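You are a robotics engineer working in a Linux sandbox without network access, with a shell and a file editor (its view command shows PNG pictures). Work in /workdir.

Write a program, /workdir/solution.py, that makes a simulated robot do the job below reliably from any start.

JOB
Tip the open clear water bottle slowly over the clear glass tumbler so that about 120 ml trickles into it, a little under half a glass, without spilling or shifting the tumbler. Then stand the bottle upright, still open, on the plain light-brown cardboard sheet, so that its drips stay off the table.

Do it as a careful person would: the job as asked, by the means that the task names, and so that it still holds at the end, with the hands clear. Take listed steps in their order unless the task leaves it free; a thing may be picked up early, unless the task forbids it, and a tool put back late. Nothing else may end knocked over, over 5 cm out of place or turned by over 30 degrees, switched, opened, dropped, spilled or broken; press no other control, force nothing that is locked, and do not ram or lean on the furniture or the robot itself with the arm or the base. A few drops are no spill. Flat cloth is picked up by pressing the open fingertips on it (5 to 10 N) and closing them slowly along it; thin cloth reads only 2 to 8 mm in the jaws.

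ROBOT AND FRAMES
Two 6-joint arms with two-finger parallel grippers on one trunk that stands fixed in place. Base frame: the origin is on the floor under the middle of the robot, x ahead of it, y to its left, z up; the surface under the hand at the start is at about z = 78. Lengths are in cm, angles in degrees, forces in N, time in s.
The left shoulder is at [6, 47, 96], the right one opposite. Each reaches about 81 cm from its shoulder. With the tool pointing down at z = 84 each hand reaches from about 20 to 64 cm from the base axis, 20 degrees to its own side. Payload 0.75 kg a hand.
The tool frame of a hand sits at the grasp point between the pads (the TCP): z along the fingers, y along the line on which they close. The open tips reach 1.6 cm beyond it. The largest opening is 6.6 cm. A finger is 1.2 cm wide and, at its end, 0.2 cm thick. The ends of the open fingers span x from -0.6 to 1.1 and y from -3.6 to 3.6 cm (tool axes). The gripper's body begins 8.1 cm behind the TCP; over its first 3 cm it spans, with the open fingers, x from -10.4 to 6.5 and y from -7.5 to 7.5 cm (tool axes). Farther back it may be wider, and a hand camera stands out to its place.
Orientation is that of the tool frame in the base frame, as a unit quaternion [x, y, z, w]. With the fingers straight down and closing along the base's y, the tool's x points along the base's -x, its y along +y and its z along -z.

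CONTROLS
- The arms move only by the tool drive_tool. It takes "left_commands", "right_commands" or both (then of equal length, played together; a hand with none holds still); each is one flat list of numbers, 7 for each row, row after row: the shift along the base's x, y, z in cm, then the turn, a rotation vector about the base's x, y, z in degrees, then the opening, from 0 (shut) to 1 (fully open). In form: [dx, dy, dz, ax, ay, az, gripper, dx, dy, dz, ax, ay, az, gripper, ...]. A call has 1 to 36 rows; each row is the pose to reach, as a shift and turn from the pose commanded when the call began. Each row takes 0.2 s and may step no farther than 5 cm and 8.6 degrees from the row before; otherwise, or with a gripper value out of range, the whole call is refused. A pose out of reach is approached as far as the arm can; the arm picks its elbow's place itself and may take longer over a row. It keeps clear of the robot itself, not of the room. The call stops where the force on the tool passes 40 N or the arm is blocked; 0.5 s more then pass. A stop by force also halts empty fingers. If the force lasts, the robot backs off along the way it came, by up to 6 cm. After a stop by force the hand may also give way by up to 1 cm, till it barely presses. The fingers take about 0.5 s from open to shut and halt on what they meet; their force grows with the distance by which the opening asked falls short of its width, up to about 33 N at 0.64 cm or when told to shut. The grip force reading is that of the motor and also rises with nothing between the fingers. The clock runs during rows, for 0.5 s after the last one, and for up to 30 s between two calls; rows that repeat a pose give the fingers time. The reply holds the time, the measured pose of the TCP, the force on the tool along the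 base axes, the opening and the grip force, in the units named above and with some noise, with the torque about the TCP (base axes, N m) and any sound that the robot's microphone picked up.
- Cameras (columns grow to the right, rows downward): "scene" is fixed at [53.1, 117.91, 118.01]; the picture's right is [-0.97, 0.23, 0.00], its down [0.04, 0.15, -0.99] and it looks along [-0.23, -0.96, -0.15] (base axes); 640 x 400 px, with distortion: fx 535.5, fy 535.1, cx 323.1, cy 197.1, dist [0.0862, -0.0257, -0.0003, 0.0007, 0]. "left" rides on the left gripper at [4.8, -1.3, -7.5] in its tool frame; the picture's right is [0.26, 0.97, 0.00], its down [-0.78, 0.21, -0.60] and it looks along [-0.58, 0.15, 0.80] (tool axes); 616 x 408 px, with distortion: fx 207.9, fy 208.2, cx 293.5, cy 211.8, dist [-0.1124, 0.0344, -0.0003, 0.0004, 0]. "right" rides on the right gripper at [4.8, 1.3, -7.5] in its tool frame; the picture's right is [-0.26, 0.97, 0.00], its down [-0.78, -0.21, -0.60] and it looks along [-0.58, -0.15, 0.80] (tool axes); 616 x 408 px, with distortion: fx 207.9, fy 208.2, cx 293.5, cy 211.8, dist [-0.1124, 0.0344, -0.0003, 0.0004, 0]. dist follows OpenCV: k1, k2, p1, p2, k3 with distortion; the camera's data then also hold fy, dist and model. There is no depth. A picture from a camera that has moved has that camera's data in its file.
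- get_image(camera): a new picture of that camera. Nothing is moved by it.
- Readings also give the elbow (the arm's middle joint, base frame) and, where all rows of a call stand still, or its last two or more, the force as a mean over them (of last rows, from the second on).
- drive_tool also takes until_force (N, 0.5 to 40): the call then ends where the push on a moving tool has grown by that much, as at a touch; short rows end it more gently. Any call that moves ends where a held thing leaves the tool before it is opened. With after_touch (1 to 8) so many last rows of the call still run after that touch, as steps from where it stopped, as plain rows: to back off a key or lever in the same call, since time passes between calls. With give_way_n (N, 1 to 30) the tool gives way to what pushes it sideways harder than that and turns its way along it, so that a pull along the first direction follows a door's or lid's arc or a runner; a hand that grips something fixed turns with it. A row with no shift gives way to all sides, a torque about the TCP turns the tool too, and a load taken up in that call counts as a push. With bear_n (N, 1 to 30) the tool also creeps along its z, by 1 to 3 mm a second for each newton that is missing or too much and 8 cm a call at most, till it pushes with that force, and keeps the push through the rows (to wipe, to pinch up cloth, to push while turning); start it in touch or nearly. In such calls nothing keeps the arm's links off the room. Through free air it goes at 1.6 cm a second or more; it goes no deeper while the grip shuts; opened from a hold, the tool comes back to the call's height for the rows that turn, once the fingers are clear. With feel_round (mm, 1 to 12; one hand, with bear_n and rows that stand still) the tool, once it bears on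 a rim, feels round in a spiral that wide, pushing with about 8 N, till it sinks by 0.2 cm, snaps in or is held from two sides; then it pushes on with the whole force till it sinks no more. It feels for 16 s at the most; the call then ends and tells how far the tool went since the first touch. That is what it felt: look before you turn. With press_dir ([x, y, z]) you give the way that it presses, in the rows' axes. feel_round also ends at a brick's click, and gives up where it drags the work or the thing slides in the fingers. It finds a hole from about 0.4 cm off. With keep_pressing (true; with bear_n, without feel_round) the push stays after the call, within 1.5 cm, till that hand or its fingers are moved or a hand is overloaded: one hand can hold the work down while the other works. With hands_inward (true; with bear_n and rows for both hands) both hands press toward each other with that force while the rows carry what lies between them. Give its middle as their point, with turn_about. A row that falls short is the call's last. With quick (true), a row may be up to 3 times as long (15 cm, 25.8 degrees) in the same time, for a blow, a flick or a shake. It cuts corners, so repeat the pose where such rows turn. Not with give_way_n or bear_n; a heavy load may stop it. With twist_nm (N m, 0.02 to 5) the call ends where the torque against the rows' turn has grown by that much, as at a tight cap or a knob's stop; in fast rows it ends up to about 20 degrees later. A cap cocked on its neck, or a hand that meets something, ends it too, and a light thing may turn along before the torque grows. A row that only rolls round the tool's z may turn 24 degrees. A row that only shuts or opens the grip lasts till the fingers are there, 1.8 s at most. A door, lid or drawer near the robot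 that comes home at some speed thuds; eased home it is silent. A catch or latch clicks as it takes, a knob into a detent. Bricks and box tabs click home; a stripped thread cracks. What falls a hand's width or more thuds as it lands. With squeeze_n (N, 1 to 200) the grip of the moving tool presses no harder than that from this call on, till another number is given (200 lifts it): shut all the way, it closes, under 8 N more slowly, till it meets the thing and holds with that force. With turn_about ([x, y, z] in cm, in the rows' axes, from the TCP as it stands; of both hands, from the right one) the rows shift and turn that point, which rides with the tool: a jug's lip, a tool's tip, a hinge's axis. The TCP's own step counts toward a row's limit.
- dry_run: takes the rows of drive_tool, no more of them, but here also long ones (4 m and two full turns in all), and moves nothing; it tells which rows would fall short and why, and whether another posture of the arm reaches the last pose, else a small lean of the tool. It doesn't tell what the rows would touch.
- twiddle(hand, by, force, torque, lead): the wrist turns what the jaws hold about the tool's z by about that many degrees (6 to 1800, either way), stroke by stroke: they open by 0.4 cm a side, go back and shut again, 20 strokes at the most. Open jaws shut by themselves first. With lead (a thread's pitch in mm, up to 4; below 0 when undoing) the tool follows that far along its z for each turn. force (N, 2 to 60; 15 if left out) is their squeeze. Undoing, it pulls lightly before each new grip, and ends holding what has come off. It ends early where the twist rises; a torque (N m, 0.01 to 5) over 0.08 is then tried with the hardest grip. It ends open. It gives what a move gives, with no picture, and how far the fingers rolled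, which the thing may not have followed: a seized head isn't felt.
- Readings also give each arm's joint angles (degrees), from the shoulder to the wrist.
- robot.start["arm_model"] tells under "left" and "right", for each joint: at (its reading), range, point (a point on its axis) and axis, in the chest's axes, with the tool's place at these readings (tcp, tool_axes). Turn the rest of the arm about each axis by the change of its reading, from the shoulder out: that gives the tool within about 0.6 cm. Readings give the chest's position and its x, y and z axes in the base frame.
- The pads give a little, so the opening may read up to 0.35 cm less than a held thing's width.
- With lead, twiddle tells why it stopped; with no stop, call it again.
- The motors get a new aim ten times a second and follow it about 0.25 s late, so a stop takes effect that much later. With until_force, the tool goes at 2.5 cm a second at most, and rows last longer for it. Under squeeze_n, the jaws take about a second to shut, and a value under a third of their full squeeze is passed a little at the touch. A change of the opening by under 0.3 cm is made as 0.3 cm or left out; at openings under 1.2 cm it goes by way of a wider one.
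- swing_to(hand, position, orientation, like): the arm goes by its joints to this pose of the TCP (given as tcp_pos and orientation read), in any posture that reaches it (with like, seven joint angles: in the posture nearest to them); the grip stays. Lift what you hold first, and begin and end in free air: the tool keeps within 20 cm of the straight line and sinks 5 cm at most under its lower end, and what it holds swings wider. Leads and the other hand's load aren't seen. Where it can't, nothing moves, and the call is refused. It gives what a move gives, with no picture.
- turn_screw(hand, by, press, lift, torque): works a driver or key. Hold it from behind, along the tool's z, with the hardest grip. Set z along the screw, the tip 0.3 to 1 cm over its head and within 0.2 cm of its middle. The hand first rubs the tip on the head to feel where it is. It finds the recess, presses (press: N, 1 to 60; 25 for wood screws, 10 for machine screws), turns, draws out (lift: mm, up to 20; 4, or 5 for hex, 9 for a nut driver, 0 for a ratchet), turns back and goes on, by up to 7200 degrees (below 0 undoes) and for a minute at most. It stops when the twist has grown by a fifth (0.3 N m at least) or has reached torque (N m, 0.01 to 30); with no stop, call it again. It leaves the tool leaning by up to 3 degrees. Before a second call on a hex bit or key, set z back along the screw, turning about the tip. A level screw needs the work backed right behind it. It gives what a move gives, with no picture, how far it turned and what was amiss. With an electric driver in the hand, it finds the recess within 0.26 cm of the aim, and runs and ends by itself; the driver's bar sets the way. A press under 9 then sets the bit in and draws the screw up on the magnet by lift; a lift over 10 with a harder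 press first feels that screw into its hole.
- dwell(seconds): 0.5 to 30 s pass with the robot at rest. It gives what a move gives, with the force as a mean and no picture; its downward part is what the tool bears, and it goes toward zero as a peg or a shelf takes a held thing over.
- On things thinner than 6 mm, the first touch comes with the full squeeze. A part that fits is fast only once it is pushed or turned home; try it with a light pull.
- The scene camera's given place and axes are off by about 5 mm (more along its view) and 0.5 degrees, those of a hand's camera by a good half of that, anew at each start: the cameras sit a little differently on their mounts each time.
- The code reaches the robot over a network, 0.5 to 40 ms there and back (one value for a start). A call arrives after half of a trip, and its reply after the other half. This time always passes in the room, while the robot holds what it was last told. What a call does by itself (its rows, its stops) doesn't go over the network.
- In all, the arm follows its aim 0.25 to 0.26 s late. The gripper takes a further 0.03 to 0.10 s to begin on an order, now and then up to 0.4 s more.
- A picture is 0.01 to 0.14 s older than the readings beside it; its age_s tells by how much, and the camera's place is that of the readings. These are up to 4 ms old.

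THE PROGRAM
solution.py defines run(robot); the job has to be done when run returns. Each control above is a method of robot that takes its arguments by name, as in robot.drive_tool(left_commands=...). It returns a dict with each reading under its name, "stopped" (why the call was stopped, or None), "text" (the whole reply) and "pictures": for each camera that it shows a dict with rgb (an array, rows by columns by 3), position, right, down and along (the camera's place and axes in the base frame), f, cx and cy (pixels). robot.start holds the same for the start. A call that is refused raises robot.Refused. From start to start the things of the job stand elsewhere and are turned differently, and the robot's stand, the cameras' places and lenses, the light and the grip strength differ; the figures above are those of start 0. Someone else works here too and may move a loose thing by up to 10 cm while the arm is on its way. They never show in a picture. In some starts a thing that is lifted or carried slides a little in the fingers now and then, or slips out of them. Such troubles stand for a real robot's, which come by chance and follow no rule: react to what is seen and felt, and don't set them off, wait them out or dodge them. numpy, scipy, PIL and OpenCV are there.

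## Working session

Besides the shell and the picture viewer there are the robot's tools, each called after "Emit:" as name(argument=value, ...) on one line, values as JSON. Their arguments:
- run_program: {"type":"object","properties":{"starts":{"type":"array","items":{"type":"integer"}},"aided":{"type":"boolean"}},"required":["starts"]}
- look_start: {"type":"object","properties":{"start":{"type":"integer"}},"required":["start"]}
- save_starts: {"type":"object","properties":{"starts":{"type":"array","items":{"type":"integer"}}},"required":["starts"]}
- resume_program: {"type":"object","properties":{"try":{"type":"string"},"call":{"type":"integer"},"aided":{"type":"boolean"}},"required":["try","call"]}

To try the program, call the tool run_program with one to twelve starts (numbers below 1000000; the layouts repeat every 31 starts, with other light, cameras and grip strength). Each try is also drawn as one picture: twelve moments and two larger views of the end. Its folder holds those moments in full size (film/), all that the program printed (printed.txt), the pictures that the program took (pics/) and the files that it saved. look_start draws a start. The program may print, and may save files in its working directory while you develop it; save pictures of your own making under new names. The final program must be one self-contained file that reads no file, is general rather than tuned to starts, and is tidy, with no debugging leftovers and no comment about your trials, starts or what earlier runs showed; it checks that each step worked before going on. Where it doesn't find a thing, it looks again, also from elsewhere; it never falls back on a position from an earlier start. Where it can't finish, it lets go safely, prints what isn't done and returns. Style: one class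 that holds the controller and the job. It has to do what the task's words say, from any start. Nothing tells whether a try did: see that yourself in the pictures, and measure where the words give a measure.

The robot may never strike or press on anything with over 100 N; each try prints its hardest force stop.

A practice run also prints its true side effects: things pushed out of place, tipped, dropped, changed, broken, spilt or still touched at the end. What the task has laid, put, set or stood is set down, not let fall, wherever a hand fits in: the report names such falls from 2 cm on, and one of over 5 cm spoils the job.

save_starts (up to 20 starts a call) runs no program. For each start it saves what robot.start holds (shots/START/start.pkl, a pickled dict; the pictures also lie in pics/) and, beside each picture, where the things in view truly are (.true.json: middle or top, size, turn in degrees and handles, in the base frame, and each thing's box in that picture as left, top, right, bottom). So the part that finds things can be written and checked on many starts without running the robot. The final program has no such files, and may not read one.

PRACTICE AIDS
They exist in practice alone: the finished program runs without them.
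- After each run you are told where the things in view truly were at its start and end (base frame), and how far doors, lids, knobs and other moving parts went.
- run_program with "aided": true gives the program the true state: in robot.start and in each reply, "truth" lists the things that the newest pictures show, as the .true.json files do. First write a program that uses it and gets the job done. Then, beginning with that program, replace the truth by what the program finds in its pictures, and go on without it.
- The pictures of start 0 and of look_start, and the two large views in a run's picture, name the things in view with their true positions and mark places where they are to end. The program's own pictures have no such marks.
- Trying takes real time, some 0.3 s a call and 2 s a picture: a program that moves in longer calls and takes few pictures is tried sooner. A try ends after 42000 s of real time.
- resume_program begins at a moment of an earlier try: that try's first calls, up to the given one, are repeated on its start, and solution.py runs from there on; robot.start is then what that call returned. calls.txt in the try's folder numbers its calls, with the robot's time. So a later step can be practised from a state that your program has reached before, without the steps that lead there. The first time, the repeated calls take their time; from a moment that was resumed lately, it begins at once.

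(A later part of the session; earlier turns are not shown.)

```bash
cd /workdir; cat src/a_head.py src/e_job.py
```

```text
"""Pour about 120 ml from the water bottle into the tumbler, then stand the bottle on the cardboard.

One hand takes the bottle from the side and tips it by rolling its wrist. The other hand's camera
watches the bottle's mouth and the water level. Lengths are in cm, angles in degrees, volumes in ml.
"""
from contextlib import suppress
from types import SimpleNamespace

import cv2
import numpy as np
from scipy import ndimage
from scipy.spatial.transform import Rotation

UP = np.array([0.0, 0.0, 1.0])
CIRCLE = np.array([[np.cos(a), np.sin(a), 0.0] for a in np.radians(np.arange(0, 360, 45))])
TABLE = 78.0
SIDES = {"left": 1, "right": -1}

# The bottle, from its foot up.
BOTTLE_RADIUS, BOTTLE_HEIGHT = 3.2, 21.3
LABEL_LOW, LABEL_HIGH = 6.25, 11.3
RING_RADIUS, RING_HEIGHT = 1.5, 19.95
MOUTH_RADIUS = 1.2

# The tumbler; its inside is a cone.
RIM_RADIUS, RIM_HEIGHT = 3.85, 9.2
FLOOR_RADIUS, FLOOR_HEIGHT = 3.34, 1.2
BASE_RADIUS, WALL_RADIUS, WALL_FLARE = 3.37, 3.5, 0.057
INNER_RIM_RADIUS = 3.7

# The sheet. Tints are the logarithms of green and of blue over red; the sheet's is given over the wood's.
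SHEET_HALF, SHEET_THICKNESS = np.array([11.5, 7.9]), 0.2
WOOD_TINT, SHEET_TINT = np.array([-0.31, -0.68]), np.array([0.14, 0.21])

TOPS = {"bottle": BOTTLE_HEIGHT, "tumbler": RIM_HEIGHT, "sheet": SHEET_THICKNESS}

# The arms.
UPPER_ARM, FOREARM, WRIST_TO_TCP, ELBOW_OFFSET = 30.6, 30.0, 20.0, 11.3
# Outline of a finger as its camera sees it: tool x, distance out from the pad, tool z.
FINGER = np.array([[-0.77, 0.0, -2.0], [-0.06, 0.0, 1.6], [0.91, 0.0, 1.6], [1.35, 1.37, -1.0]])
# The hand as balls: tool x, y, z and radius.
HAND = np.array([[0, 3.6, 0, 1], [0, -3.6, 0, 1], [0, 5, -5, 2], [0, -5, -5, 2], [0, 6, -9.5, 2],
                 [0, -6, -9.5, 2], [5.1, 1.5, -7.5, 1.6], [5.1, -1.5, -7.5, 1.6], [-8, 0, -9.5, 3],
                 [0, 0, -14, 4], [0, 0, -20, 4.5]])
BEAM_FRONT, BEAM_TOP = 18.0, 83.3  # the beam that carries the arms

# The way of doing the job.
AMOUNT, LEEWAY = 120.0, 14.0
GRIP_HEIGHT, GRIP_PITCH = 9.5, 12.0
SQUEEZE = 16.0  # N: a harder grip may dent the thin, open bottle
GRIP_AHEAD = 0.1  # of the bottle's axis from the TCP; held deeper, it creeps into the hand
LOST_GAP = 4.3  # the fingers come closer than this only without the bottle's body between them
STAND_OFF, SLOPE = 14.0, 0.3  # from this far the hand goes in to the bottle, and this steeply down
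LIFTING_SPAN = 49.0  # with the wrist much farther out than this, the shoulder cannot lift the full bottle
BEARING = 11.0  # N: the downward reading at which the hand takes over most of the bottle's weight
CARRY_HEIGHT, CLEAR_HEIGHT = 4.5, 12.5  # of the bottle's foot: as a rule, and while the tumbler is out of sight
RELAY = 18.0  # the planning cost of leaving the bottle for the other arm
HIGH = 113.0  # the hand clears everything on the table at this height
READY_TILT, POUR_TILT, MAX_TILT = 60.0, 82.0, 92.0
LIP_BEFORE_MIDDLE, LIP_OVER_RIM = 0.8, 3.6  # at POUR_TILT
BLIND_TILT = 5.5  # the most to tip on while water runs and its level doesn't show
GAUGE_FACTOR = 1.04  # the level shows a little lower than it is
TRICKLE, STOPPING_TIME = 6.0, 0.3  # ml a second; how long the stream runs on when it is to stop

# Where to search, and the poses to search from: x, y to the hand's own side, z, yaw, pitch.
AREA = np.array([16.0, -48.0]), np.array([70.0, 40.0])
SURVEYS = [[(26, 17, 113, 0, 88), (29, 17, 117, -14, 62)],
           [(24, 28, 113, -35, 92), (38, 12, 116, 0, 80), (36, 24, 115, -40, 60)],
           [(22, 12, 115, 20, 85), (30, 12, 116, 15, 55), (44, 20, 113, -20, 75)]]
LOOKOUTS = [(0, 20), (40, 14), (-40, 14), (0, 30), (0, 10)]  # for one thing: swerve and distance
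PARKED = (27, 34, 115, -25, 70)

# The estimate: each arm's joint offsets, then x and y of each thing.
SLOTS = {"left": slice(0, 7), "right": slice(7, 14),
         "bottle": slice(14, 16), "tumbler": slice(16, 18), "sheet": slice(18, 20)}
JOINT_ERRORS = np.array([0.9, 1.0, 0.0, 1.2, 2.8, 2.0, 2.4])


class Failure(Exception):
    """A step of the job cannot be finished."""


class Setback(Failure):
    """The bottle has to be taken anew, after a search for it and for the thing that is missing."""

    def __init__(self, reason, missing="bottle"):
        super().__init__(reason)
        self.missing = missing


# ---------------------------------------------------------------- geometry

def unit(v):
    return v / np.linalg.norm(v, axis=-1, keepdims=True)


def heading(angle):
    """The level unit vector with this azimuth."""
    return np.array([np.cos(np.radians(angle)), np.sin(np.radians(angle)), 0.0])


def azimuth(v):
    return np.degrees(np.arctan2(v[1], v[0]))


def at_height(point, z):
    return np.array([point[0], point[1], z])


def apart(a, b):
    """Distance of two points as seen from above."""
    return np.hypot(a[0] - b[0], a[1] - b[1])


def turn(vector):
    return Rotation.from_rotvec(vector, degrees=True).as_matrix()


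def turn_between(start, end):
    return Rotation.from_matrix(end @ start.T).as_rotvec(degrees=True)


def tilt(axis):
    return np.degrees(np.arccos(np.clip(axis[2], -1, 1)))


def tool_frame(yaw, pitch):
    """Tool axes for fingers that point along yaw and dip by pitch, with the camera below them."""
    along = heading(yaw) * np.cos(np.radians(pitch)) - UP * np.sin(np.radians(pitch))
    across = heading(yaw + 90)
    return np.stack([np.cross(across, along), across, along], axis=1)


def spokes(axis, toward, angles):
    """Unit vectors square to the axis, at these angles from the side that faces `toward`."""
    front = unit(toward - axis * (toward @ axis))
    angles = np.radians(angles)[:, None]
    return np.cos(angles) * front + np.sin(angles) * np.cross(axis, front)



# ---------------------------------------------------------------- the robot and its job

class Pourer:
    """Drives both arms, keeps an estimate of where things are, and does the job step by step."""

    def __init__(self, robot):
        self.robot, self.reading = robot, robot.start
        self.models = robot.start["arm_model"]
        self.chest = np.array(robot.start["chest position"])
        self.shoulders = {hand: self.chest + self.models[hand]["point"][1] for hand in SIDES}
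        self.opening = {hand: 1.0 for hand in SIDES}
        self.mounts = {hand: find_mount(robot.start["pictures"][hand], *self.raw_pose(hand), self.gap(hand))
                       for hand in SIDES}
        self.state = np.zeros(20)
        self.cover = np.diag(np.r_[JOINT_ERRORS, JOINT_ERRORS, np.full(6, 30.0)] ** 2)
        self.sheet_yaw = 0.0
        self.hand = self.watcher = None  # the hand that pours, and the one that looks on
        self.tried = {hand: [] for hand in SIDES}  # directions from which the bottle could not be taken
        self.grip = None  # the held bottle's foot and axis in the tool's frame
        self.stand = None  # the spot from which it was lifted, and the hand's direction there
        self.level = FLOOR_HEIGHT  # of the water in the tumbler
        self.brink = 72.0  # from this tilt on the water is soon to come

    # ------------------------------------------------------------ readings and the estimate

    def raw_pose(self, hand):
        return (np.array(self.reading[hand + "_tcp_pos"]),
                Rotation.from_quat(self.reading[hand + "_orientation"]).as_matrix())

    def gap(self, hand):
        return self.reading[hand + "_finger_gap"]

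    def joints(self, hand):
        axes, points = joint_lines(self.models[hand], self.reading[hand + "_joint angles"])
        return axes, points + self.chest

    def corrected(self, hand, position, rotation):
        """A pose as the motors give it, set right by the estimated joint offsets."""
        axes, points = self.joints(hand)
        offsets = self.state[SLOTS[hand]]
        return (position + np.radians(offsets) @ np.cross(axes, position - points),
                turn(offsets @ axes) @ rotation)

    def pose(self, hand):
        return self.corrected(hand, *self.raw_pose(hand))

    def place(self, name):
        return at_height(self.state[SLOTS[name]], TABLE)

    def look(self, hand):
        picture = self.robot.get_image(camera=hand)["pictures"][hand]
        mount = self.mounts[hand]
        tool = camera_axes(picture).T @ mount.axes
        pose = self.corrected(hand, picture["position"] - tool @ mount.given, tool)
        shot = make_shot(picture, mount, *pose, self.gap(hand))
        shot.hand, shot.joints, shot.state = hand, self.joints(hand), self.state.copy()
        shot.level, shot.sheet_yaw = self.level, self.sheet_yaw
        return shot

    def sway(self, hand, joints, point):
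        """How a point that is reckoned from this hand moves with each entry of the estimate."""
        slopes = np.zeros((3, len(self.state)))
        slopes[:, SLOTS[hand]] = np.radians(np.cross(joints[0], point - joints[1])).T
        return slopes

    def update(self, slopes, wanted):
        """A Kalman step toward slopes @ state = wanted, in units of the noise, unless that is unlikely."""
        surprise = wanted - slopes @ self.state
        spread = np.linalg.inv(slopes @ self.cover @ slopes.T + np.eye(len(wanted)))
        if surprise @ spread @ surprise > 30:
            return False
        gain = self.cover @ slopes.T @ spread
        self.state = self.state + gain @ surprise
        self.cover = self.cover - gain @ slopes @ self.cover
        return True

    def loosen(self, name, amount):
        self.cover[SLOTS[name], SLOTS[name]] += np.diag(np.ones_like(self.state[SLOTS[name]]) * amount ** 2)

    def learn(self, shot, name, fit):
        """Take in one sighting of a thing that stands on the table, also if it has been moved.
        A faint sighting counts for little."""
        trust = min(fit.quality / 0.3, 1.0) ** 2
        weights = trust * sight_weights(fit.point - shot.position, fit.depth_noise)
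        leaning = np.zeros((2, len(self.state)))
        leaning[:, SLOTS[shot.hand]] = np.cross(shot.joints[0], fit.axis).T[:2]
        slopes = np.vstack([weights @ self.sway(shot.hand, shot.joints, fit.point), leaning * trust / 2])
        wanted = slopes @ shot.state + np.r_[weights @ ((TABLE + fit.height) * UP - fit.point),
                                             -np.degrees(fit.axis[:2]) * trust / 2]
        slopes[:3, SLOTS[name]] = -weights[:, :2]
        self.loosen(shot.hand, 0.06 * JOINT_ERRORS)
        if not self.update(slopes, wanted):
            cover = self.cover.copy()
            self.loosen(name, 20.0)
            if not self.update(slopes, wanted):
                self.cover = cover
                return False
        if name == "sheet":
            self.sheet_yaw = fit.yaw
        return True

    def spot(self, shot, name):
        """Look for a thing at and round its last place, and take in where it is now."""
        fit = find_near(shot, name, self.place(name))
        return fit is not None and self.learn(shot, name, fit)

    def held_bottle(self):
        position, rotation = self.pose(self.hand)
        return position + rotation @ self.grip.foot, rotation @ self.grip.axis

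    # ------------------------------------------------------------ moving

    def send(self, rows, **options):
        commands = {hand + "_commands": np.c_[steps, np.full(len(steps), self.opening[hand])].ravel().tolist()
                    for hand, steps in rows.items()}
        self.reading = self.robot.drive_tool(**commands, **options)
        if self.grip is not None and self.gap(self.hand) < LOST_GAP:
            raise Setback("the bottle has left the fingers")
        return self.reading["stopped"]

    def drive(self, paths):
        """Play a row of poses for each hand, as steps from where that hand is measured to be."""
        now = {hand: self.pose(hand) for hand in paths}
        return self.send({hand: [np.r_[p - now[hand][0], turn_between(now[hand][1], r)] for p, r in path]
                          for hand, path in paths.items()})

    def way_to(self, hand, goal):
        """How far the hand is from a pose; 2.5 degrees count as a centimetre."""
        position, rotation = self.pose(hand)
        return max(np.linalg.norm(goal[0] - position), np.linalg.norm(turn_between(rotation, goal[1])) / 2.5)

    def move(self, goals, step=3.0, leg=12, within=1.0):
        """Go straight to a pose for each hand, by `step` a row and `leg` rows a call."""
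        stops = tries = 0
        rest = max(self.way_to(*item) for item in goals.items())
        while rest > within and tries < 4:
            rows = int(np.ceil(rest / step))
            shares = np.r_[np.arange(1, rows + 1) / rows, 1][:leg + 1 if rows <= leg else leg]
            stopped = self.drive({hand: between(self.pose(hand), goal, shares) for hand, goal in goals.items()})
            stops += bool(stopped)
            if stops > 4:
                raise Setback("an arm was stopped")
            before, rest = rest, max(self.way_to(*item) for item in goals.items())
            tries = 0 if stopped else tries + (rows <= leg or rest > before - step)
        return rest <= within

    def rise(self, hand):
        """Go straight up; a hand held level keeps its wrist bent by ceasing to dip."""
        position, rotation = self.pose(hand)
        if self.posture(hand) < 0:
            rotation = tool_frame(azimuth(rotation[:, 2]), -5)
        if position[2] < HIGH - 3:
            self.move({hand: (at_height(position, HIGH), rotation)}, within=2.5)

    def swing(self, hand, position, rotation):
        """Change between the postures with the wrist bent down and up, high over the table."""
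        angles = arm_joints(self.shoulders[hand], position, rotation)[0]
        like = np.insert(angles, 2, 0.0) * [-SIDES[hand], 1, 1, 1, -SIDES[hand], 1, -SIDES[hand]]
        self.reading = self.robot.swing_to(hand=hand, position=position.tolist(), like=like.tolist(),
                                           orientation=Rotation.from_matrix(rotation).as_quat().tolist())
        self.loosen(hand, 0.3 * JOINT_ERRORS)

    def posture(self, hand):
        """1 with the wrist bent down, -1 with it bent up, 0 with the elbow or the forearm turned over."""
        elbow, roll, bend = self.reading[hand + "_joint angles"][3:6]
        return np.sign(bend) * (elbow > ELBOW_OFFSET + 3 and abs(roll) < 120)

    def go_over(self, hand, position, rotation, bend=1):
        """Bring the empty hand to this pose's place, high over the table."""
        self.rise(hand)
        position = at_height(position, max(position[2], HIGH))
        if self.posture(hand) != bend:
            outward = azimuth(position - self.shoulders[hand])
            spot = at_height(self.shoulders[hand] + 42 * heading(outward), HIGH)
            self.swing(hand, spot, tool_frame(outward, 60 if bend > 0 else 0))
        self.move({hand: (position, rotation)}, within=2.0)

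    def park(self, hand):
        self.go_over(hand, *self.side_pose(hand, *PARKED))

    def roll(self, angle, rows):
< truncated lines 323-489 >
... not None

    def check_grip(self):
        if not self.measure_grip():
            raise Setback("the bottle does not show in the fingers")

    def require_good_grip(self):
        if not grip_is_good(self.grip):
            raise Setback("the bottle has slid in the fingers")

    def upright(self, yaw):
        """Tool axes that point along yaw and hold the bottle upright."""
        rotation = tool_frame(yaw, GRIP_PITCH)
        return turn(np.degrees(np.cross(rotation @ self.grip.axis, UP))) @ rotation

    def holding_at(self, foot, yaw):
        rotation = self.upright(yaw)
        return foot - rotation @ self.grip.foot, rotation

    def holding_yaw(self):
        return azimuth(self.pose(self.hand)[1][:, 2])

    def lift(self):
        """Lift the bottle off the table. One that is too far out is first drawn nearer, barely touching."""
        start, rotation = self.pose(self.hand)
        shift = plan_slide(self.shoulders[self.hand], start, rotation, self.grip, self.place("tumbler"))
        self.take_up_slack()
        for _ in range(12 if shift.any() else 0):
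            position = self.pose(self.hand)[0]
            rest = at_height(start + shift - position, 0)
            if rest @ unit(shift) < 0.7 or not grip_is_good(self.grip):
                break
            lighten = np.clip((BEARING - self.bearing()) / 6, -0.3, 0.8)
            self.nudge((position + 1.5 * unit(rest) + lighten * UP, rotation), 3)
            self.check_grip()
        self.stand = self.held_bottle()[0], azimuth(rotation[:, 2])
        for height in (2.0, CARRY_HEIGHT):
            self.require_good_grip()
            self.move({self.hand: self.holding_at(at_height(self.stand[0], TABLE + height), self.stand[1])}, 1.0, 3)
            self.check_grip()
        if self.held_bottle()[0][2] < TABLE + CARRY_HEIGHT / 2:
            raise Setback("the bottle could not be lifted")

    def take_bottle(self):
        self.hand, self.watcher = sorted(SIDES, key=self.effort)
        yaw = self.reach_for_bottle()
        grip = self.close_in(yaw)
        if grip is None:
            self.tried[self.hand].append(yaw)
            ahead = (self.place("bottle") - self.pose(self.hand)[0]) @ heading(yaw)
            self.back_off(max(9.0 - ahead, 1.0))
            raise Setback("the fingers could not be brought round the bottle")
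        self.set_fingers(0.0)
        self.grip, self.stand = grip, None
        self.check_grip()
        self.lift()

    def holding_over(self, height):
        """The pose that holds the bottle upright where it is, with its foot this high."""
        return self.holding_at(at_height(self.held_bottle()[0], TABLE + height), self.holding_yaw())

    def carry(self, foot, yaw, places, height=CARRY_HEIGHT):
        """Carry the upright bottle till its foot hangs over a spot. False if a thing moves meanwhile."""
        hand, start, goal = self.hand, self.holding_over(height), self.holding_at(at_height(foot, TABLE + height), yaw)
        stops = plan_carry(self.shoulders[hand], start, goal, self.grip, self.place("tumbler"))
        swept = np.vstack([hand_balls(*pose, self.grip) for pose in [start] + waypoints(stops, 4.0)])
        if clearance(swept, self.arm_balls(self.watcher)) < 3.0:
            self.park(self.watcher)
        self.move({hand: start}, 1.0, 4)
        legs = [(position + rotation @ self.grip.foot, azimuth(rotation[:, 2]))
                for position, rotation in waypoints(stops, 8.0)]
        for leg in legs:
            self.move({hand: self.holding_at(*leg)}, 1.2, 4, 1.0 if leg is legs[-1] else 2.0)
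            self.check_grip()
            if self.moved(places):
                return False
        if apart(self.held_bottle()[0], foot) > 2.5:
            raise Setback("the arm does not reach far enough with the bottle")
        return True

    # ------------------------------------------------------------ pouring
    # The estimate rests from the moment that `scene` is made: all is then measured in the watcher's pictures.

    def tipped(self):
        return tilt(self.held_bottle()[1])

    def pouring_pose(self, yaw, angle, rim):
        upright, sense = self.upright(yaw), -SIDES[self.hand]
        return pour_position(upright, self.grip, sense, rim), rolled(upright, self.grip, sense, angle)

    def come_alongside(self, attempt):
        """Bring the upright bottle beside the tumbler and the watcher opposite it. Gives what that sees."""
        height = CARRY_HEIGHT if self.glimpse("tumbler") else CLEAR_HEIGHT
        places = self.places("tumbler")
        rim = places["tumbler"] + RIM_HEIGHT * UP
        _, yaw = plan_pour(self.shoulders[self.hand], self.grip, -SIDES[self.hand], places["tumbler"])
        position, rotation = self.pouring_pose(yaw, POUR_TILT, rim)
        if not self.carry(position + self.upright(yaw) @ self.grip.foot, yaw, places, height):
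            return None
        points = places["tumbler"] + np.vstack([3.5 * CIRCLE, 4 * CIRCLE + RIM_HEIGHT * UP, 2.5 * CIRCLE + 17 * UP])
        self.watch(points, rim, 20.0, 19.0, azimuth(-rotation @ self.grip.axis) + (0, 0, 40, -40)[attempt % 4])
        if not self.spot(self.look(self.watcher), "tumbler"):
            self.locate("tumbler")
            return None
        if self.elsewhere(places):
            return None
        self.require_good_grip()
        self.move({self.hand: self.holding_over(CARRY_HEIGHT)}, 1.0, 4)
        tumbler = confirm_tumbler(self.look(self.watcher), self.place("tumbler"), 0.5)
        return tumbler and SimpleNamespace(tumbler=tumbler, yaw=yaw, offset=np.zeros(3), level=self.level, view=None)

    def sight_mouth(self, shot, scene, finder=fit_ring):
        """Follow the ring at the bottle's neck: how far it is, across the view, from its reckoned place."""
        foot, axis = self.held_bottle()
        expected = foot + RING_HEIGHT * axis + scene.offset
        centre, match = finder(shot, expected, axis)
        if match > 0.15:
            ray = unit(centre - shot.position)
            seen = centre - foot - RING_HEIGHT * axis
            scene.offset = seen - ray * (ray @ seen)
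        return match > 0.15

    def lip_is_safe(self, scene):
        lip = lip_of(*self.held_bottle()) + scene.offset - scene.tumbler.point
        return np.hypot(*lip[:2]) < 2.3 + 0.06 * max(POUR_TILT - 7 - self.tipped(), 0) and lip[2] > 1.5

    def aim(self, scene):
        """Tip the bottle to just short of pouring, with its mouth over the tumbler."""
        def pose(angle):
            return self.pouring_pose(scene.yaw, angle, scene.tumbler.point - scene.offset)

        self.move({self.hand: (self.pose(self.hand)[0], pose(READY_TILT - 15)[1])}, 1.2, 6)
        for _ in range(4):
            self.move({self.hand: pose(READY_TILT)}, 0.8, 6, 0.4)
            self.measure_grip()
            self.require_good_grip()
            shot = self.look(self.watcher)
            if not self.sight_mouth(shot, scene, seek_ring) or not still_there(shot, scene.tumbler):
                return False
            if self.way_to(self.hand, pose(READY_TILT)) < 0.6:
                break
        return self.lip_is_safe(scene)

    def gauge(self, shot, scene, rise=1.5):
        """Read the water's level, which can only have risen by so much. False if it doesn't show."""
        levels = np.arange(max(self.level - 0.4, scene.level + 0.1), self.level + rise, 0.05)
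        level, share = water_level(wall_view(shot, scene.tumbler), scene.view, np.r_[scene.level, levels])
        if share > 0.2:
            self.level = level
        return share > 0.2

    def poured(self):
        return volume_at(self.level) * GAUGE_FACTOR

    def trickle(self, scene):
        """Tip the bottle on little by little, and back when enough has run out. False if it is cut short."""
        history, dry, flowing, enough, last_seen = [], None, False, False, 0.0
        while self.tipped() < MAX_TILT and not enough:
            shot = self.look(self.watcher)
            self.sight_mouth(shot, scene)
            if not self.lip_is_safe(scene) or not still_there(shot, scene.tumbler):
                break
            if scene.view is None:
                scene.view = wall_view(shot, scene.tumbler)
            shows, grey = self.gauge(shot, scene), floor_greyness(shot, scene.tumbler)
            history.append((self.reading["time_s"], self.poured()))
            volume, rate = trend(history[-5:])
            enough = volume + STOPPING_TIME * rate >= AMOUNT
            if dry is None or self.tipped() < self.brink:
                dry = grey
            if shows or not flowing:
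                last_seen = self.tipped()
            flowing = flowing or grey > dry + 0.03 or volume > history[0][1] + 6
            if self.tipped() > last_seen + BLIND_TILT:
                break
            if not flowing:
                self.roll(1.5 if self.tipped() < self.brink else 0.6, 1)
            elif not enough:
                wanted = np.clip((AMOUNT - volume) / 5, TRICKLE / 2, TRICKLE)
                self.roll(np.clip(0.1 * wanted - 0.06 * rate, 0, 0.5) if shows else 0.3, 1)
        reached = self.tipped()
        self.roll(-12, 3)
        self.roll(READY_TILT - self.tipped(), 6)
        self.reading = self.robot.dwell(seconds=2.0)
        shot = self.look(self.watcher)
        gauged = scene.view is not None and still_there(shot, scene.tumbler) and self.gauge(shot, scene, 3.0)
        self.brink = max(self.brink, reached - 4)
        return gauged and enough

    def right_bottle(self):
        """Bring the tipped bottle upright, at carrying height."""
        upright = self.upright(self.holding_yaw())
        position = at_height(self.pose(self.hand)[0], TABLE + CARRY_HEIGHT - (upright @ self.grip.foot)[2])
        position += plan_slide(self.shoulders[self.hand], position, upright, self.grip, self.place("tumbler"))
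        if self.tipped() > READY_TILT - 15:
            self.move({self.hand: (position, rolled(upright, self.grip, -SIDES[self.hand], READY_TILT - 15))}, 1.0, 3)
        self.move({self.hand: (position, upright)}, 1.5, 6)

    def filled(self):
        return self.poured() >= AMOUNT - LEEWAY

    def pour(self):
        for attempt in range(6):
            scene = self.come_alongside(attempt)
            if scene is None:
                continue
            while not self.filled() and self.aim(scene) and self.trickle(scene):
                pass
            self.right_bottle()
            self.check_grip()
            if self.filled():
                return
        raise Failure("the water could not be poured")

    # ------------------------------------------------------------ setting the bottle down

    def set_down(self, foot, yaw):
        """Lower the bottle till the table carries it, let go and draw back."""
        height = min(self.held_bottle()[0][2], TABLE + 2.0)
        with suppress(Setback):
            self.move({self.hand: self.holding_at(at_height(foot, height), yaw)}, 0.8, 3, 0.5)
        self.measure_grip()
        stalls = 0
        for _ in range(20):
            height = self.held_bottle()[0][2]
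            stopped = self.nudge(self.holding_at(at_height(foot, height - 0.5), yaw), 2)
            sunk = height - self.held_bottle()[0][2]
            stalls = stalls + 1 if sunk < 0.12 and height < TABLE + 1.5 else 0
            if stalls == 3 or stopped or height < TABLE - 2.0:
                break
        self.let_go()

    def let_go(self):
        self.state[SLOTS["bottle"]] = self.held_bottle()[0][:2]
        self.loosen("bottle", 2.0)
        self.grip = None
        self.set_fingers(1.0)
        self.back_off(9.0)

    def stand_bottle(self):
        """Set the bottle on the sheet. Where the hand hides that, the bottle is taken aside for a look."""
        aside = self.held_bottle()[0], self.holding_yaw()
        self.glimpse("sheet")
        for attempt in range(5):
            places = self.places("sheet")
            _, foot, yaw = plan_place(self.shoulders[self.hand], places["sheet"], self.sheet_yaw, self.place("tumbler"))
            if not self.carry(foot, yaw, places):
                continue
            if not self.seek("sheet", LOOKOUTS[:3]) and attempt < 2:
                self.carry(*aside, {})
                self.locate("sheet")
            elif not self.elsewhere(places):
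                return self.set_down(foot, yaw)
        raise Setback("the bottle could not be brought to the sheet")

    def on_sheet(self):
        self.spot(self.look(self.watcher), "sheet")
        offset = (self.place("bottle") - self.place("sheet")) @ turn(self.sheet_yaw * UP)[:, :2]
        return (np.abs(offset) < SHEET_HALF - BOTTLE_RADIUS + 0.3).all()

    # ------------------------------------------------------------ the whole job

    def put_away(self):
        """If the bottle is still in the hand, stand it where it stood, or else where it is."""
        if self.grip is not None and self.gap(self.hand) > LOST_GAP:
            with suppress(Failure):
                if self.tipped() > 20:
                    self.right_bottle()
                self.park(self.watcher)
                self.measure_grip()
                if self.stand and apart(self.stand[0], self.held_bottle()[0]) > 2.5:
                    self.carry(*self.stand, {})
            with suppress(Setback):
                self.set_down(self.held_bottle()[0], self.holding_yaw())
        if self.grip is not None:
            with suppress(Setback):
                self.let_go()

    def withdraw(self):
        if self.hand is not None:
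            self.park(self.watcher)
            self.rise(self.hand)

    def do_job(self):
        self.survey(["bottle", "tumbler", "sheet"])
        for _ in range(8):
            try:
                self.take_bottle()
                if not self.filled():
                    self.pour()
                    if self.effort(self.hand) > self.effort(self.watcher) + RELAY:
                        raise Setback("the other arm has to take the bottle to the sheet")
                self.stand_bottle()
                self.locate("bottle")
            except Setback as setback:
                print(f"Starting anew: {setback}.")
                self.put_away()
                self.survey(["bottle", setback.missing])
            if self.filled() and self.on_sheet():
                return
        raise Failure("too many setbacks")

    def run(self):
        try:
            self.do_job()
            print(f"Poured about {self.poured():.0f} ml; the bottle stands on the sheet.")
        except (Failure, self.robot.Refused) as trouble:
            print(f"Not done: {trouble}. About {self.poured():.0f} ml are in the tumbler, "
                  "and the bottle is not known to stand on the sheet.")
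        try:
            self.put_away()
            self.withdraw()
        except (Failure, self.robot.Refused) as trouble:
            print(f"The hands could not be drawn back: {trouble}")


def run(robot):
    Pourer(robot).run()
```

```bash
cd /workdir; cat t73.py; cat t78.py; ls runs/037_start116; ls runs/037_start116/pics | tail -80 | head -70; cat src/b_vision.py | grep -n "def " ; grep -n "def " src/c_find.py
```

```text
# the watcher's picture after the last pour, with volume marks on the near wall
from vis import *
import sys,re
ims=[]
for d in sorted(glob.glob('/workdir/runs/'+sys.argv[1]+'_start*')):
    calls=[l.split()[-1] for l in open(d+'/calls.txt') if l.strip()]
    k=max(i for i,c in enumerate(calls) if c=='dwell'); later=sum(c=='get_image' for c in calls[k:])
    fs=sorted((f[:-4] for f in glob.glob(d+'/pics/*.png')),key=lambda f:int(os.path.basename(f).split('_')[0]))
    f=fs[-later]; p=json.load(open(f+'.json')); p['rgb']=cv2.imread(f+'.png')[:,:,::-1]
    m=SimpleNamespace(position=np.zeros(3),axes=camera_axes(p))
    sh=make_shot(p,m,np.array(p['position']),np.eye(3)); sh.level=4.4
    g=sh.position+20*unit(at_height(sh.axes[2],0))
    spots=rim_candidates(sh,g[:2]-14,g[:2]+14,8)
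    fit=max((fit_tumbler(sh,s,1.5) for s in spots),key=lambda t:t.match@[2,1,1,1,1])
    marks=[]
    for v in (100,120,140):
        hs=np.linspace(2,7,200); h=np.interp(v,volume_at(hs),hs)
        marks.append(fit.foot+h*fit.axis+inner_radius(h)*spokes(fit.axis,sh.position-fit.foot,np.array([-42,-40,-38,-2,0,2,38,40,42.])))
    marks.append(fit.foot+RIM_HEIGHT*fit.axis+RIM_RADIUS*spokes(fit.axis,heading(0),np.arange(0,360,20.)))
    c=project(sh,fit.foot+5.0*fit.axis)
    im=draw(sh,marks,2.4,(c[0]-62,c[1]-62,124,124)); im=np.ascontiguousarray(im[::-1,::-1])
    cv2.putText(im,d.split('start')[1]+' '+re.search(r'about (\d+)',open(d+'/printed.txt').read()).group(1),(3,14),0,.5,(0,255,255),1,cv2.LINE_AA); ims.append(im)
grid(ims,4)
import cv2,glob,json,os,sys,numpy as np
d='/workdir/runs/'+sys.argv[1]
L=[l.split() for l in open(d+'/calls.txt') if l.strip() and l.split()[0].isdigit()]
calls=[l[-1] for l in L]; times=[l[1] for l in L if l[-1]=='get_image']
k=max(i for i,c in enumerate(calls) if c=='dwell'); later=sum(c=='get_image' for c in calls[k:])
fs=sorted((f[:-4] for f in glob.glob(d+'/pics/*.png') if not os.path.basename(f).startswith('000')),key=lambda f:int(os.path.basename(f).split('_')[0]))
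P=lambda f:np.array(json.load(open(f+'.json'))['position']); T=dict(zip(fs[::-1],times[::-1]))
same=[f for f in fs if np.linalg.norm(P(f)-P(fs[-later]))<.3]; print(len(same),T[same[0]],T[same[-1]])
x,y,w,h=map(int,sys.argv[2:6]); pick=[int(a) for a in sys.argv[6:]] or np.linspace(0,len(same)-1,10).round().astype(int)
ims=[]
for i in pick:
    im=cv2.imread(same[i]+'.png')[::-1,::-1][y:y+h,x:x+w]; im=cv2.resize(im,(250,int(250*h/w)),interpolation=cv2.INTER_CUBIC); cv2.putText(im,f'{i} {T[same[i]]}s',(3,14),0,.5,(0,255,255),1,cv2.LINE_AA); ims.append(im)
while len(ims)%5: ims.append(ims[0]*0)
cv2.imwrite('/workdir/view/a.png',np.vstack([np.hstack(ims[i:i+5]) for i in range(0,len(ims),5)]))
calls.txt
film
film.png
log.pkl
pics
printed.txt
say.txt
solution.py
387_right.json
387_right.png
389_right.json
389_right.png
391_right.json
391_right.png
393_right.json
393_right.png
395_right.json
395_right.png
397_right.json
397_right.png
399_right.json
399_right.png
401_right.json
401_right.png
403_right.json
403_right.png
405_right.json
405_right.png
407_right.json
407_right.png
411_right.json
411_right.png
418_left.json
418_left.png
422_right.json
422_right.png
424_left.json
424_left.png
425_right.json
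425_right.png
428_left.json
428_left.png
429_right.json
429_right.png
432_left.json
432_left.png
433_right.json
433_right.png
435_left.json
435_left.png
436_right.json
436_right.png
440_left.json
440_left.png
441_right.json
441_right.png
443_left.json
443_left.png
444_right.json
444_right.png
447_left.json
447_left.png
448_right.json
448_right.png
451_left.json
451_left.png
452_right.json
452_right.png
455_left.json
455_left.png
456_right.json
456_right.png
459_left.json
459_left.png
460_right.json
460_right.png
463_left.json
463_left.png
4:def project(shot, points):
12:def sample(image, pixels):
19:def finger_outline(side, gap):
23:def make_shot(picture, mount, tcp, tool, gap=None):
41:def camera_axes(picture):
45:def find_mount(picture, tcp, tool, gap):
55:def darkness(colour):
59:def greenness(colour):
63:def yellowness(colour):
67:def whiteness(colour):
71:def greyness(colour):
76:def without_arms(shot):
87:def rise(values, blur):
92:def ridge(values, half_width):
100:def saturate(values, half):
105:def curve(points, inward, cue, weight=1.0):
110:def across(shot, piece):
117:def responses(shot, piece, reach):
125:def rate_outline(shot, pieces):
137:def align(shot, outline, spread, prior=0.02):
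172:def lean(axis, angles):
177:def fit_fingers(shot, gap):
179:    def cue(profiles):
182:    def outline(shift):
194:def ring_outline(shot, centre, axis, span):
203:    def cue(profiles):
210:def bottle_outline(shot, foot, axis, waist=BOTTLE_RADIUS):
217:    def border(profiles):
220:    def side(profiles):
3:def tumbler_outline(shot, foot, axis):
9:    def rim(profiles):
12:    def floor(profiles):
27:def fit_standing(shot, outline, foot, axis, pivot, shift, angle):
29:    def pose(x):
38:def table_grid(low, high, pitch):
43:def peaks(score, spacing, count):
49:def rim_candidates(shot, low, high, count=4):
57:    def shifted(image, offset):
72:def bottle_candidates(shot, low, high, count=5):
74:    def stripes(image, half):
78:    def along(image, blur, height, points):
96:def sighting(fit, height, depth_noise, quality):
103:def best_fit(fits, least):
108:def fit_bottle(shot, foot, axis, shift, angle):
117:def seek_bottle(shot, foot):
124:def fit_grip(shot, grip, gap):
128:    def pose(x, slide):
132:    def outline(foot, axis):
135:    def search(slide, swing, spread):
150:def fit_tumbler(shot, foot, shift):
156:def confirm_tumbler(shot, foot, shift=1.5):
163:def still_there(shot, tumbler):
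169:def find_tumbler(shot, low, high):
173:def find_bottle(shot, low, high):
177:def sheet_outline(centre, axes):
178:    def edge(profiles):
188:def sheet_candidates(shot, low, high, count=4):
210:def fit_sheet(shot, spot, yaw):
211:    def pose(x):
222:def confirm_sheet(shot, spot, yaw):
230:def find_sheet(shot, low, high):
239:def find_near(shot, name, place, reach=14.0):
247:def fit_ring(shot, centre, axis):
249:    def outline(shift):
256:def seek_ring(shot, centre, axis):
265:def inner_radius(height):
269:def outer_radius(height):
273:def volume_at(level):
278:def wall_view(shot, tumbler):
292:def water_level(view, earlier, levels):
298:    def parts(level):
301:    def misfit(level):
312:def trend(history):
320:def floor_greyness(shot, tumbler):
327:def sight_weights(ray, depth_noise):
334:def agreeing(sightings):
```

```bash
cd /workdir; sed -n 180,355p src/e_job.py
```

```text
    def park(self, hand):
        self.go_over(hand, *self.side_pose(hand, *PARKED))

    def roll(self, angle, rows):
        """Tip the bottle on by this angle, or back, with the wrist alone."""
        axis = self.raw_pose(self.hand)[1][:, 2] * SIDES[self.hand]
        return self.send({self.hand: [np.r_[0, 0, 0, share * angle * axis]
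                                      for share in np.arange(1, rows + 1) / rows]})

    def nudge(self, goal, rows):
        """One short call toward a pose, with the hand that pours."""
        rows = int(np.clip(np.ceil(self.way_to(self.hand, goal) / 2), rows, 36))
        path = between(self.pose(self.hand), goal, np.arange(1, rows + 1) / rows)
        return self.drive({self.hand: path})

    def bearing(self):
        return -self.reading[self.hand + "_wrist_force"][2]

    def take_up_slack(self):
        """Urge the hand upward till it is about to rise; else the shoulder sticks and the hand dips."""
        start, rotation = self.pose(self.hand)
        for _ in range(5):
            self.nudge((at_height(start, self.pose(self.hand)[0][2] + 1), rotation), 2)
            if self.pose(self.hand)[0][2] > start[2] + 0.3 or self.bearing() > BEARING:
                break

    def set_fingers(self, opening):
        self.opening[self.hand] = opening
        self.send({self.hand: np.zeros((4, 6))}, squeeze_n=SQUEEZE)

    @staticmethod
    def side_pose(hand, x, y, z, yaw, pitch):
        return np.array([x, y * SIDES[hand], z], float), tool_frame(yaw * SIDES[hand], pitch)

    # ------------------------------------------------------------ finding the things

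    def survey(self, sought):
        """Look over the table with both hands, from more places if need be, till these things are found.
        The others are looked for round their last places."""
        for hand in SIDES:
            self.rise(hand)
            if self.posture(hand) != 1:
                self.park(hand)
        seen = {name: [] for name in FINDERS}
        for poses in SURVEYS:
            for pose in poses:
                self.move({hand: self.side_pose(hand, *pose) for hand in SIDES}, within=2.0)
                for shot in [self.look(hand) for hand in SIDES]:
                    for name, finder in FINDERS.items():
                        fit = finder(shot, *AREA) if name in sought else find_near(shot, name, self.place(name))
                        seen[name] += [(shot, fit)] if fit is not None else []
            agreed = {name: agreeing(sightings) for name, sightings in seen.items()}
            if all(len(agreed[name]) > 1 for name in sought):
                break
        for name, group in agreed.items():
            if name in sought or len(group) > 1:
                self.loosen(name, 20.0)
                if not any([self.learn(shot, name, fit) for shot, fit in group]):
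                    raise Failure(f"the {name} was not found")

    def effort(self, hand):
        """How awkward it is for this arm to take the bottle and do what is left of the job."""
        shoulder, tumbler = self.shoulders[hand], self.place("tumbler")
        taking = side_approach(shoulder, self.place("bottle"), tumbler, STAND_OFF, self.tried[hand])[0]
        placing = plan_place(shoulder, self.place("sheet"), self.sheet_yaw, tumbler)[0]
        if self.filled():
            return taking + placing
        return taking + 2 * plan_pour(shoulder, usual_grip(), -SIDES[hand], tumbler)[0] + min(placing, RELAY)

    def arm_balls(self, hand):
        """An arm with its hand and what that holds, as balls."""
        position, rotation = self.pose(hand)
        corners = [self.shoulders[hand], self.reading[hand + "_elbow"], position - WRIST_TO_TCP * rotation[:, 2]]
        links = np.vstack([np.linspace(start, end, 7) for start, end in zip(corners, corners[1:])])
        return np.vstack([np.c_[links, np.full(len(links), 4.0)],
                          hand_balls(position, rotation, self.grip if hand == self.hand else None)])

    def watch(self, points, target, distance, elevation, toward, lowest=0.0):
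        """Put the watching hand where it has these points in view."""
        hand = self.watcher
        pose = plan_look(self.shoulders[hand], self.mounts[hand], self.arm_balls(self.hand), points, target,
                         distance, elevation, toward, lowest)
        self.go_over(hand, *pose)
        self.move({hand: pose}, within=2.0 if lowest else 0.8)

    def glimpse(self, name, swerve=0, distance=20):
        """Look down on a thing with the watching hand. False if it isn't seen."""
        place = self.place(name)
        points = place + np.vstack([(12 if name == "sheet" else 8) * CIRCLE, 4 * CIRCLE + TOPS[name] * UP])
        self.watch(points, place, distance, 0.0, azimuth(place - self.shoulders[self.watcher]) + swerve, HIGH)
        return self.spot(self.look(self.watcher), name)

    def seek(self, name, lookouts=LOOKOUTS):
        """Look for a thing from one side after another. False if it isn't seen."""
        return any(self.glimpse(name, *lookout) for lookout in lookouts)

    def locate(self, name):
        if not self.seek(name):
            raise Setback(f"the {name} is not where it was", name)

    def moved(self, places):
        """Look with the watching hand whether one of these things has left its place."""
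        shot = self.look(self.watcher)
        for name in places:
            self.spot(shot, name)
        return self.elsewhere(places)

    def elsewhere(self, places):
        return any(apart(place, self.place(name)) > 2.0 for name, place in places.items())

    def places(self, *names):
        return {name: self.place(name) for name in names}

    # ------------------------------------------------------------ taking and carrying the bottle

    def reach_for_bottle(self):
        """Come down behind the bottle. Gives the approach's direction."""
        hand, places = self.hand, self.places("bottle", "tumbler")
        _, yaw = side_approach(self.shoulders[hand], places["bottle"], places["tumbler"], STAND_OFF, self.tried[hand])
        position = behind(places["bottle"] + GRIP_HEIGHT * UP, heading(yaw), STAND_OFF)
        self.park(self.watcher)
        self.go_over(hand, position, tool_frame(yaw, 0), -1)
        for height in (105.0, 98.0, position[2] + 0.5):
            if self.moved(places):
                raise Setback("things have been moved")
            self.move({hand: (at_height(position, height), tool_frame(yaw, GRIP_PITCH))}, 2.0, 5, 1.2)
        return yaw

    def close_in(self, yaw):
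        """Steer the open fingers round the bottle by the hand's own camera. Gives the grip, or None."""
        hand = self.hand
        stages = [STAND_OFF, 9.0, 5.5, 3.4, 1.7, GRIP_AHEAD]
        fit, sightings = None, []
        for _ in range(16):
            shot = self.look(hand)
            fit = fit and fit_bottle(shot, fit.foot, fit.axis, 0.5, 1.5)
            if fit is None or fit.label < 0.3:
                fit = seek_bottle(shot, self.place("bottle"))
            if fit.label < 0.3 or apart(fit.foot, self.place("bottle")) > 5:
                return None
            sightings.append((shot, fit))
            middle, axis = fit.foot + GRIP_HEIGHT * fit.axis, fit.axis
            rotation = turn(np.degrees(np.cross(UP, axis))) @ tool_frame(yaw, GRIP_PITCH)
            way = unit(np.cross(rotation[:, 1], axis))
            ahead = way @ (middle - shot.tcp)
            aside, above = np.array([rotation[:, 1], axis]) @ (behind(middle, way, ahead) - shot.tcp)
            lined_up = abs(aside) < max(0.25, 0.1 * ahead) and abs(above) < max(0.6, 0.2 * ahead)
            if lined_up and ahead < GRIP_AHEAD + 0.5:
                for seen, found in sightings[:2]:
                    self.learn(seen, "bottle", found)
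                return grip_of(shot, fit)
            back = max([s for s in stages if s < ahead - 1.0] + stages[-1:]) if lined_up else max(ahead, stages[-1])
            goal = behind(middle, way, back), rotation
            rows = int(np.ceil(self.way_to(hand, goal)))
            if self.drive({hand: between(self.pose(hand), goal, np.r_[np.arange(1, rows + 1) / rows, 1])}):
                return None
        return None

    def back_off(self, distance):
        """Draw the open hand straight back and a little up."""
        self.take_up_slack()
        start, rotation = self.pose(self.hand)
        way = unit(at_height(rotation[:, 2], 0))
        for done in [d for d in (1.0, 2.0, 3.5) if d < distance] + [distance]:
            self.move({self.hand: (behind(start, way, done), rotation)}, 1.0, 4, 0.5 if done < 4 else 1.5)

    def measure_grip(self):
        """See how the bottle lies in the fingers now. False if it can't be made out."""
        fit = fit_grip(self.look(self.hand), self.grip, self.gap(self.hand))
        self.grip = fit or self.grip
        return fit is not None

    def check_grip(self):
        if not self.measure_grip():
            raise Setback("the bottle does not show in the fingers")
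```

```bash
cd /workdir; sed -n 262,326p src/c_find.py; python3 t73.py 037; cp view/a.png view/b.png; python3 t78.py 037_start116 230 110 160 200 19 20 21 22 23 24 25 27 29 30
```

```text
    return max(fits, key=lambda fit: fit[1])


def inner_radius(height):
    return np.interp(height, [FLOOR_HEIGHT, RIM_HEIGHT], [FLOOR_RADIUS, INNER_RIM_RADIUS])


def outer_radius(height):
    return WALL_RADIUS + WALL_FLARE * height


def volume_at(level):
    radius = inner_radius(level)
    return np.pi * (level - FLOOR_HEIGHT) * (FLOOR_RADIUS ** 2 + FLOOR_RADIUS * radius + radius ** 2) / 3


def wall_view(shot, tumbler):
    """Colours on a grid over the tumbler's near wall, cleared of drops, with the heights at which
    each line of sight enters the glass and leaves it."""
    heights = np.arange(FLOOR_HEIGHT + 0.15, RIM_HEIGHT - 0.7, 0.05)[:, None, None]
    front = spokes(tumbler.axis, shot.position - tumbler.foot, np.linspace(-50, 50, 41))
    wall = heights * tumbler.axis + inner_radius(heights) * front
    colours = cv2.morphologyEx(sample(shot.colour, project(shot, tumbler.foot + wall)), cv2.MORPH_OPEN, np.ones((7, 3)))
    rays = tumbler.foot + wall - shot.position
    drop, near = rays @ tumbler.axis, wall @ tumbler.axis
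    run = rays - drop[..., None] * tumbler.axis
    far = near - 2 * drop * (wall * run).sum(-1) / (run ** 2).sum(-1)
    return SimpleNamespace(colours=colours.reshape(-1, 3) @ CONTRASTS, near=near.ravel(), far=far.ravel())


def water_level(view, earlier, levels):
    """Which of these levels best explains how the view has changed since an earlier one, at levels[0].

    A level parts the view into the water's side, its top and the empty glass; each part veils the
    earlier colours in its own way. Also gives the share of the change that the level explains.
    """
    def parts(level):
        return (view.near >= level).astype(int) + (view.far >= level)

    def misfit(level):
        labels = np.unique(3 * parts(levels[0]) + parts(level), return_inverse=True)[1]
        members = np.eye(labels.max() + 1)[labels]
        old, new = (c - (members.T @ c / members.sum(0)[:, None])[labels] for c in (earlier.colours, view.colours))
        shine = ((old * new).sum(1) @ members) / ((old ** 2).sum(1) @ members + 1e-6)
        return ((new - shine[labels, None] * old) ** 2).sum()

    misfits = np.array([misfit(level) for level in levels])
    return levels[misfits.argmin()], 1 - misfits.min() / (misfits[0] + 1e-6)


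def trend(history):
    """The volume now and its rise per second, by a line through (time, volume) pairs."""
    times, volumes = np.array(history).T
    times = times - times.mean()
    rate = max(times @ volumes / (times @ times + 0.3), 0.0)
    return volumes.mean() + rate * times[-1], rate


def floor_greyness(shot, tumbler):
    """Rises with the first drops on the tumbler's floor."""
    rings = np.linspace(0.2, 0.9, 8)[:, None, None] * spokes(tumbler.axis, heading(0), np.arange(0, 360, 10))
    floor = tumbler.foot + FLOOR_HEIGHT * tumbler.axis + FLOOR_RADIUS * rings
    return greyness(sample(shot.colour, project(shot, floor))).mean()


30 307.7 336.0Traceback (most recent call last):
  File "/workdir/t78.py", line 12, in <module>
    im=cv2.imread(same[i]+'.png')[::-1,::-1][y:y+h,x:x+w]; im=cv2.resize(im,(250,int(250*h/w)),interpolation=cv2.INTER_CUBIC); cv2.putText(im,f'{i} {T[same[i]]}s',(3,14),0,.5,(0,255,255),1,cv2.LINE_AA); ims.append(im)
                  ~~~~^^^
IndexError: list index out of range
```

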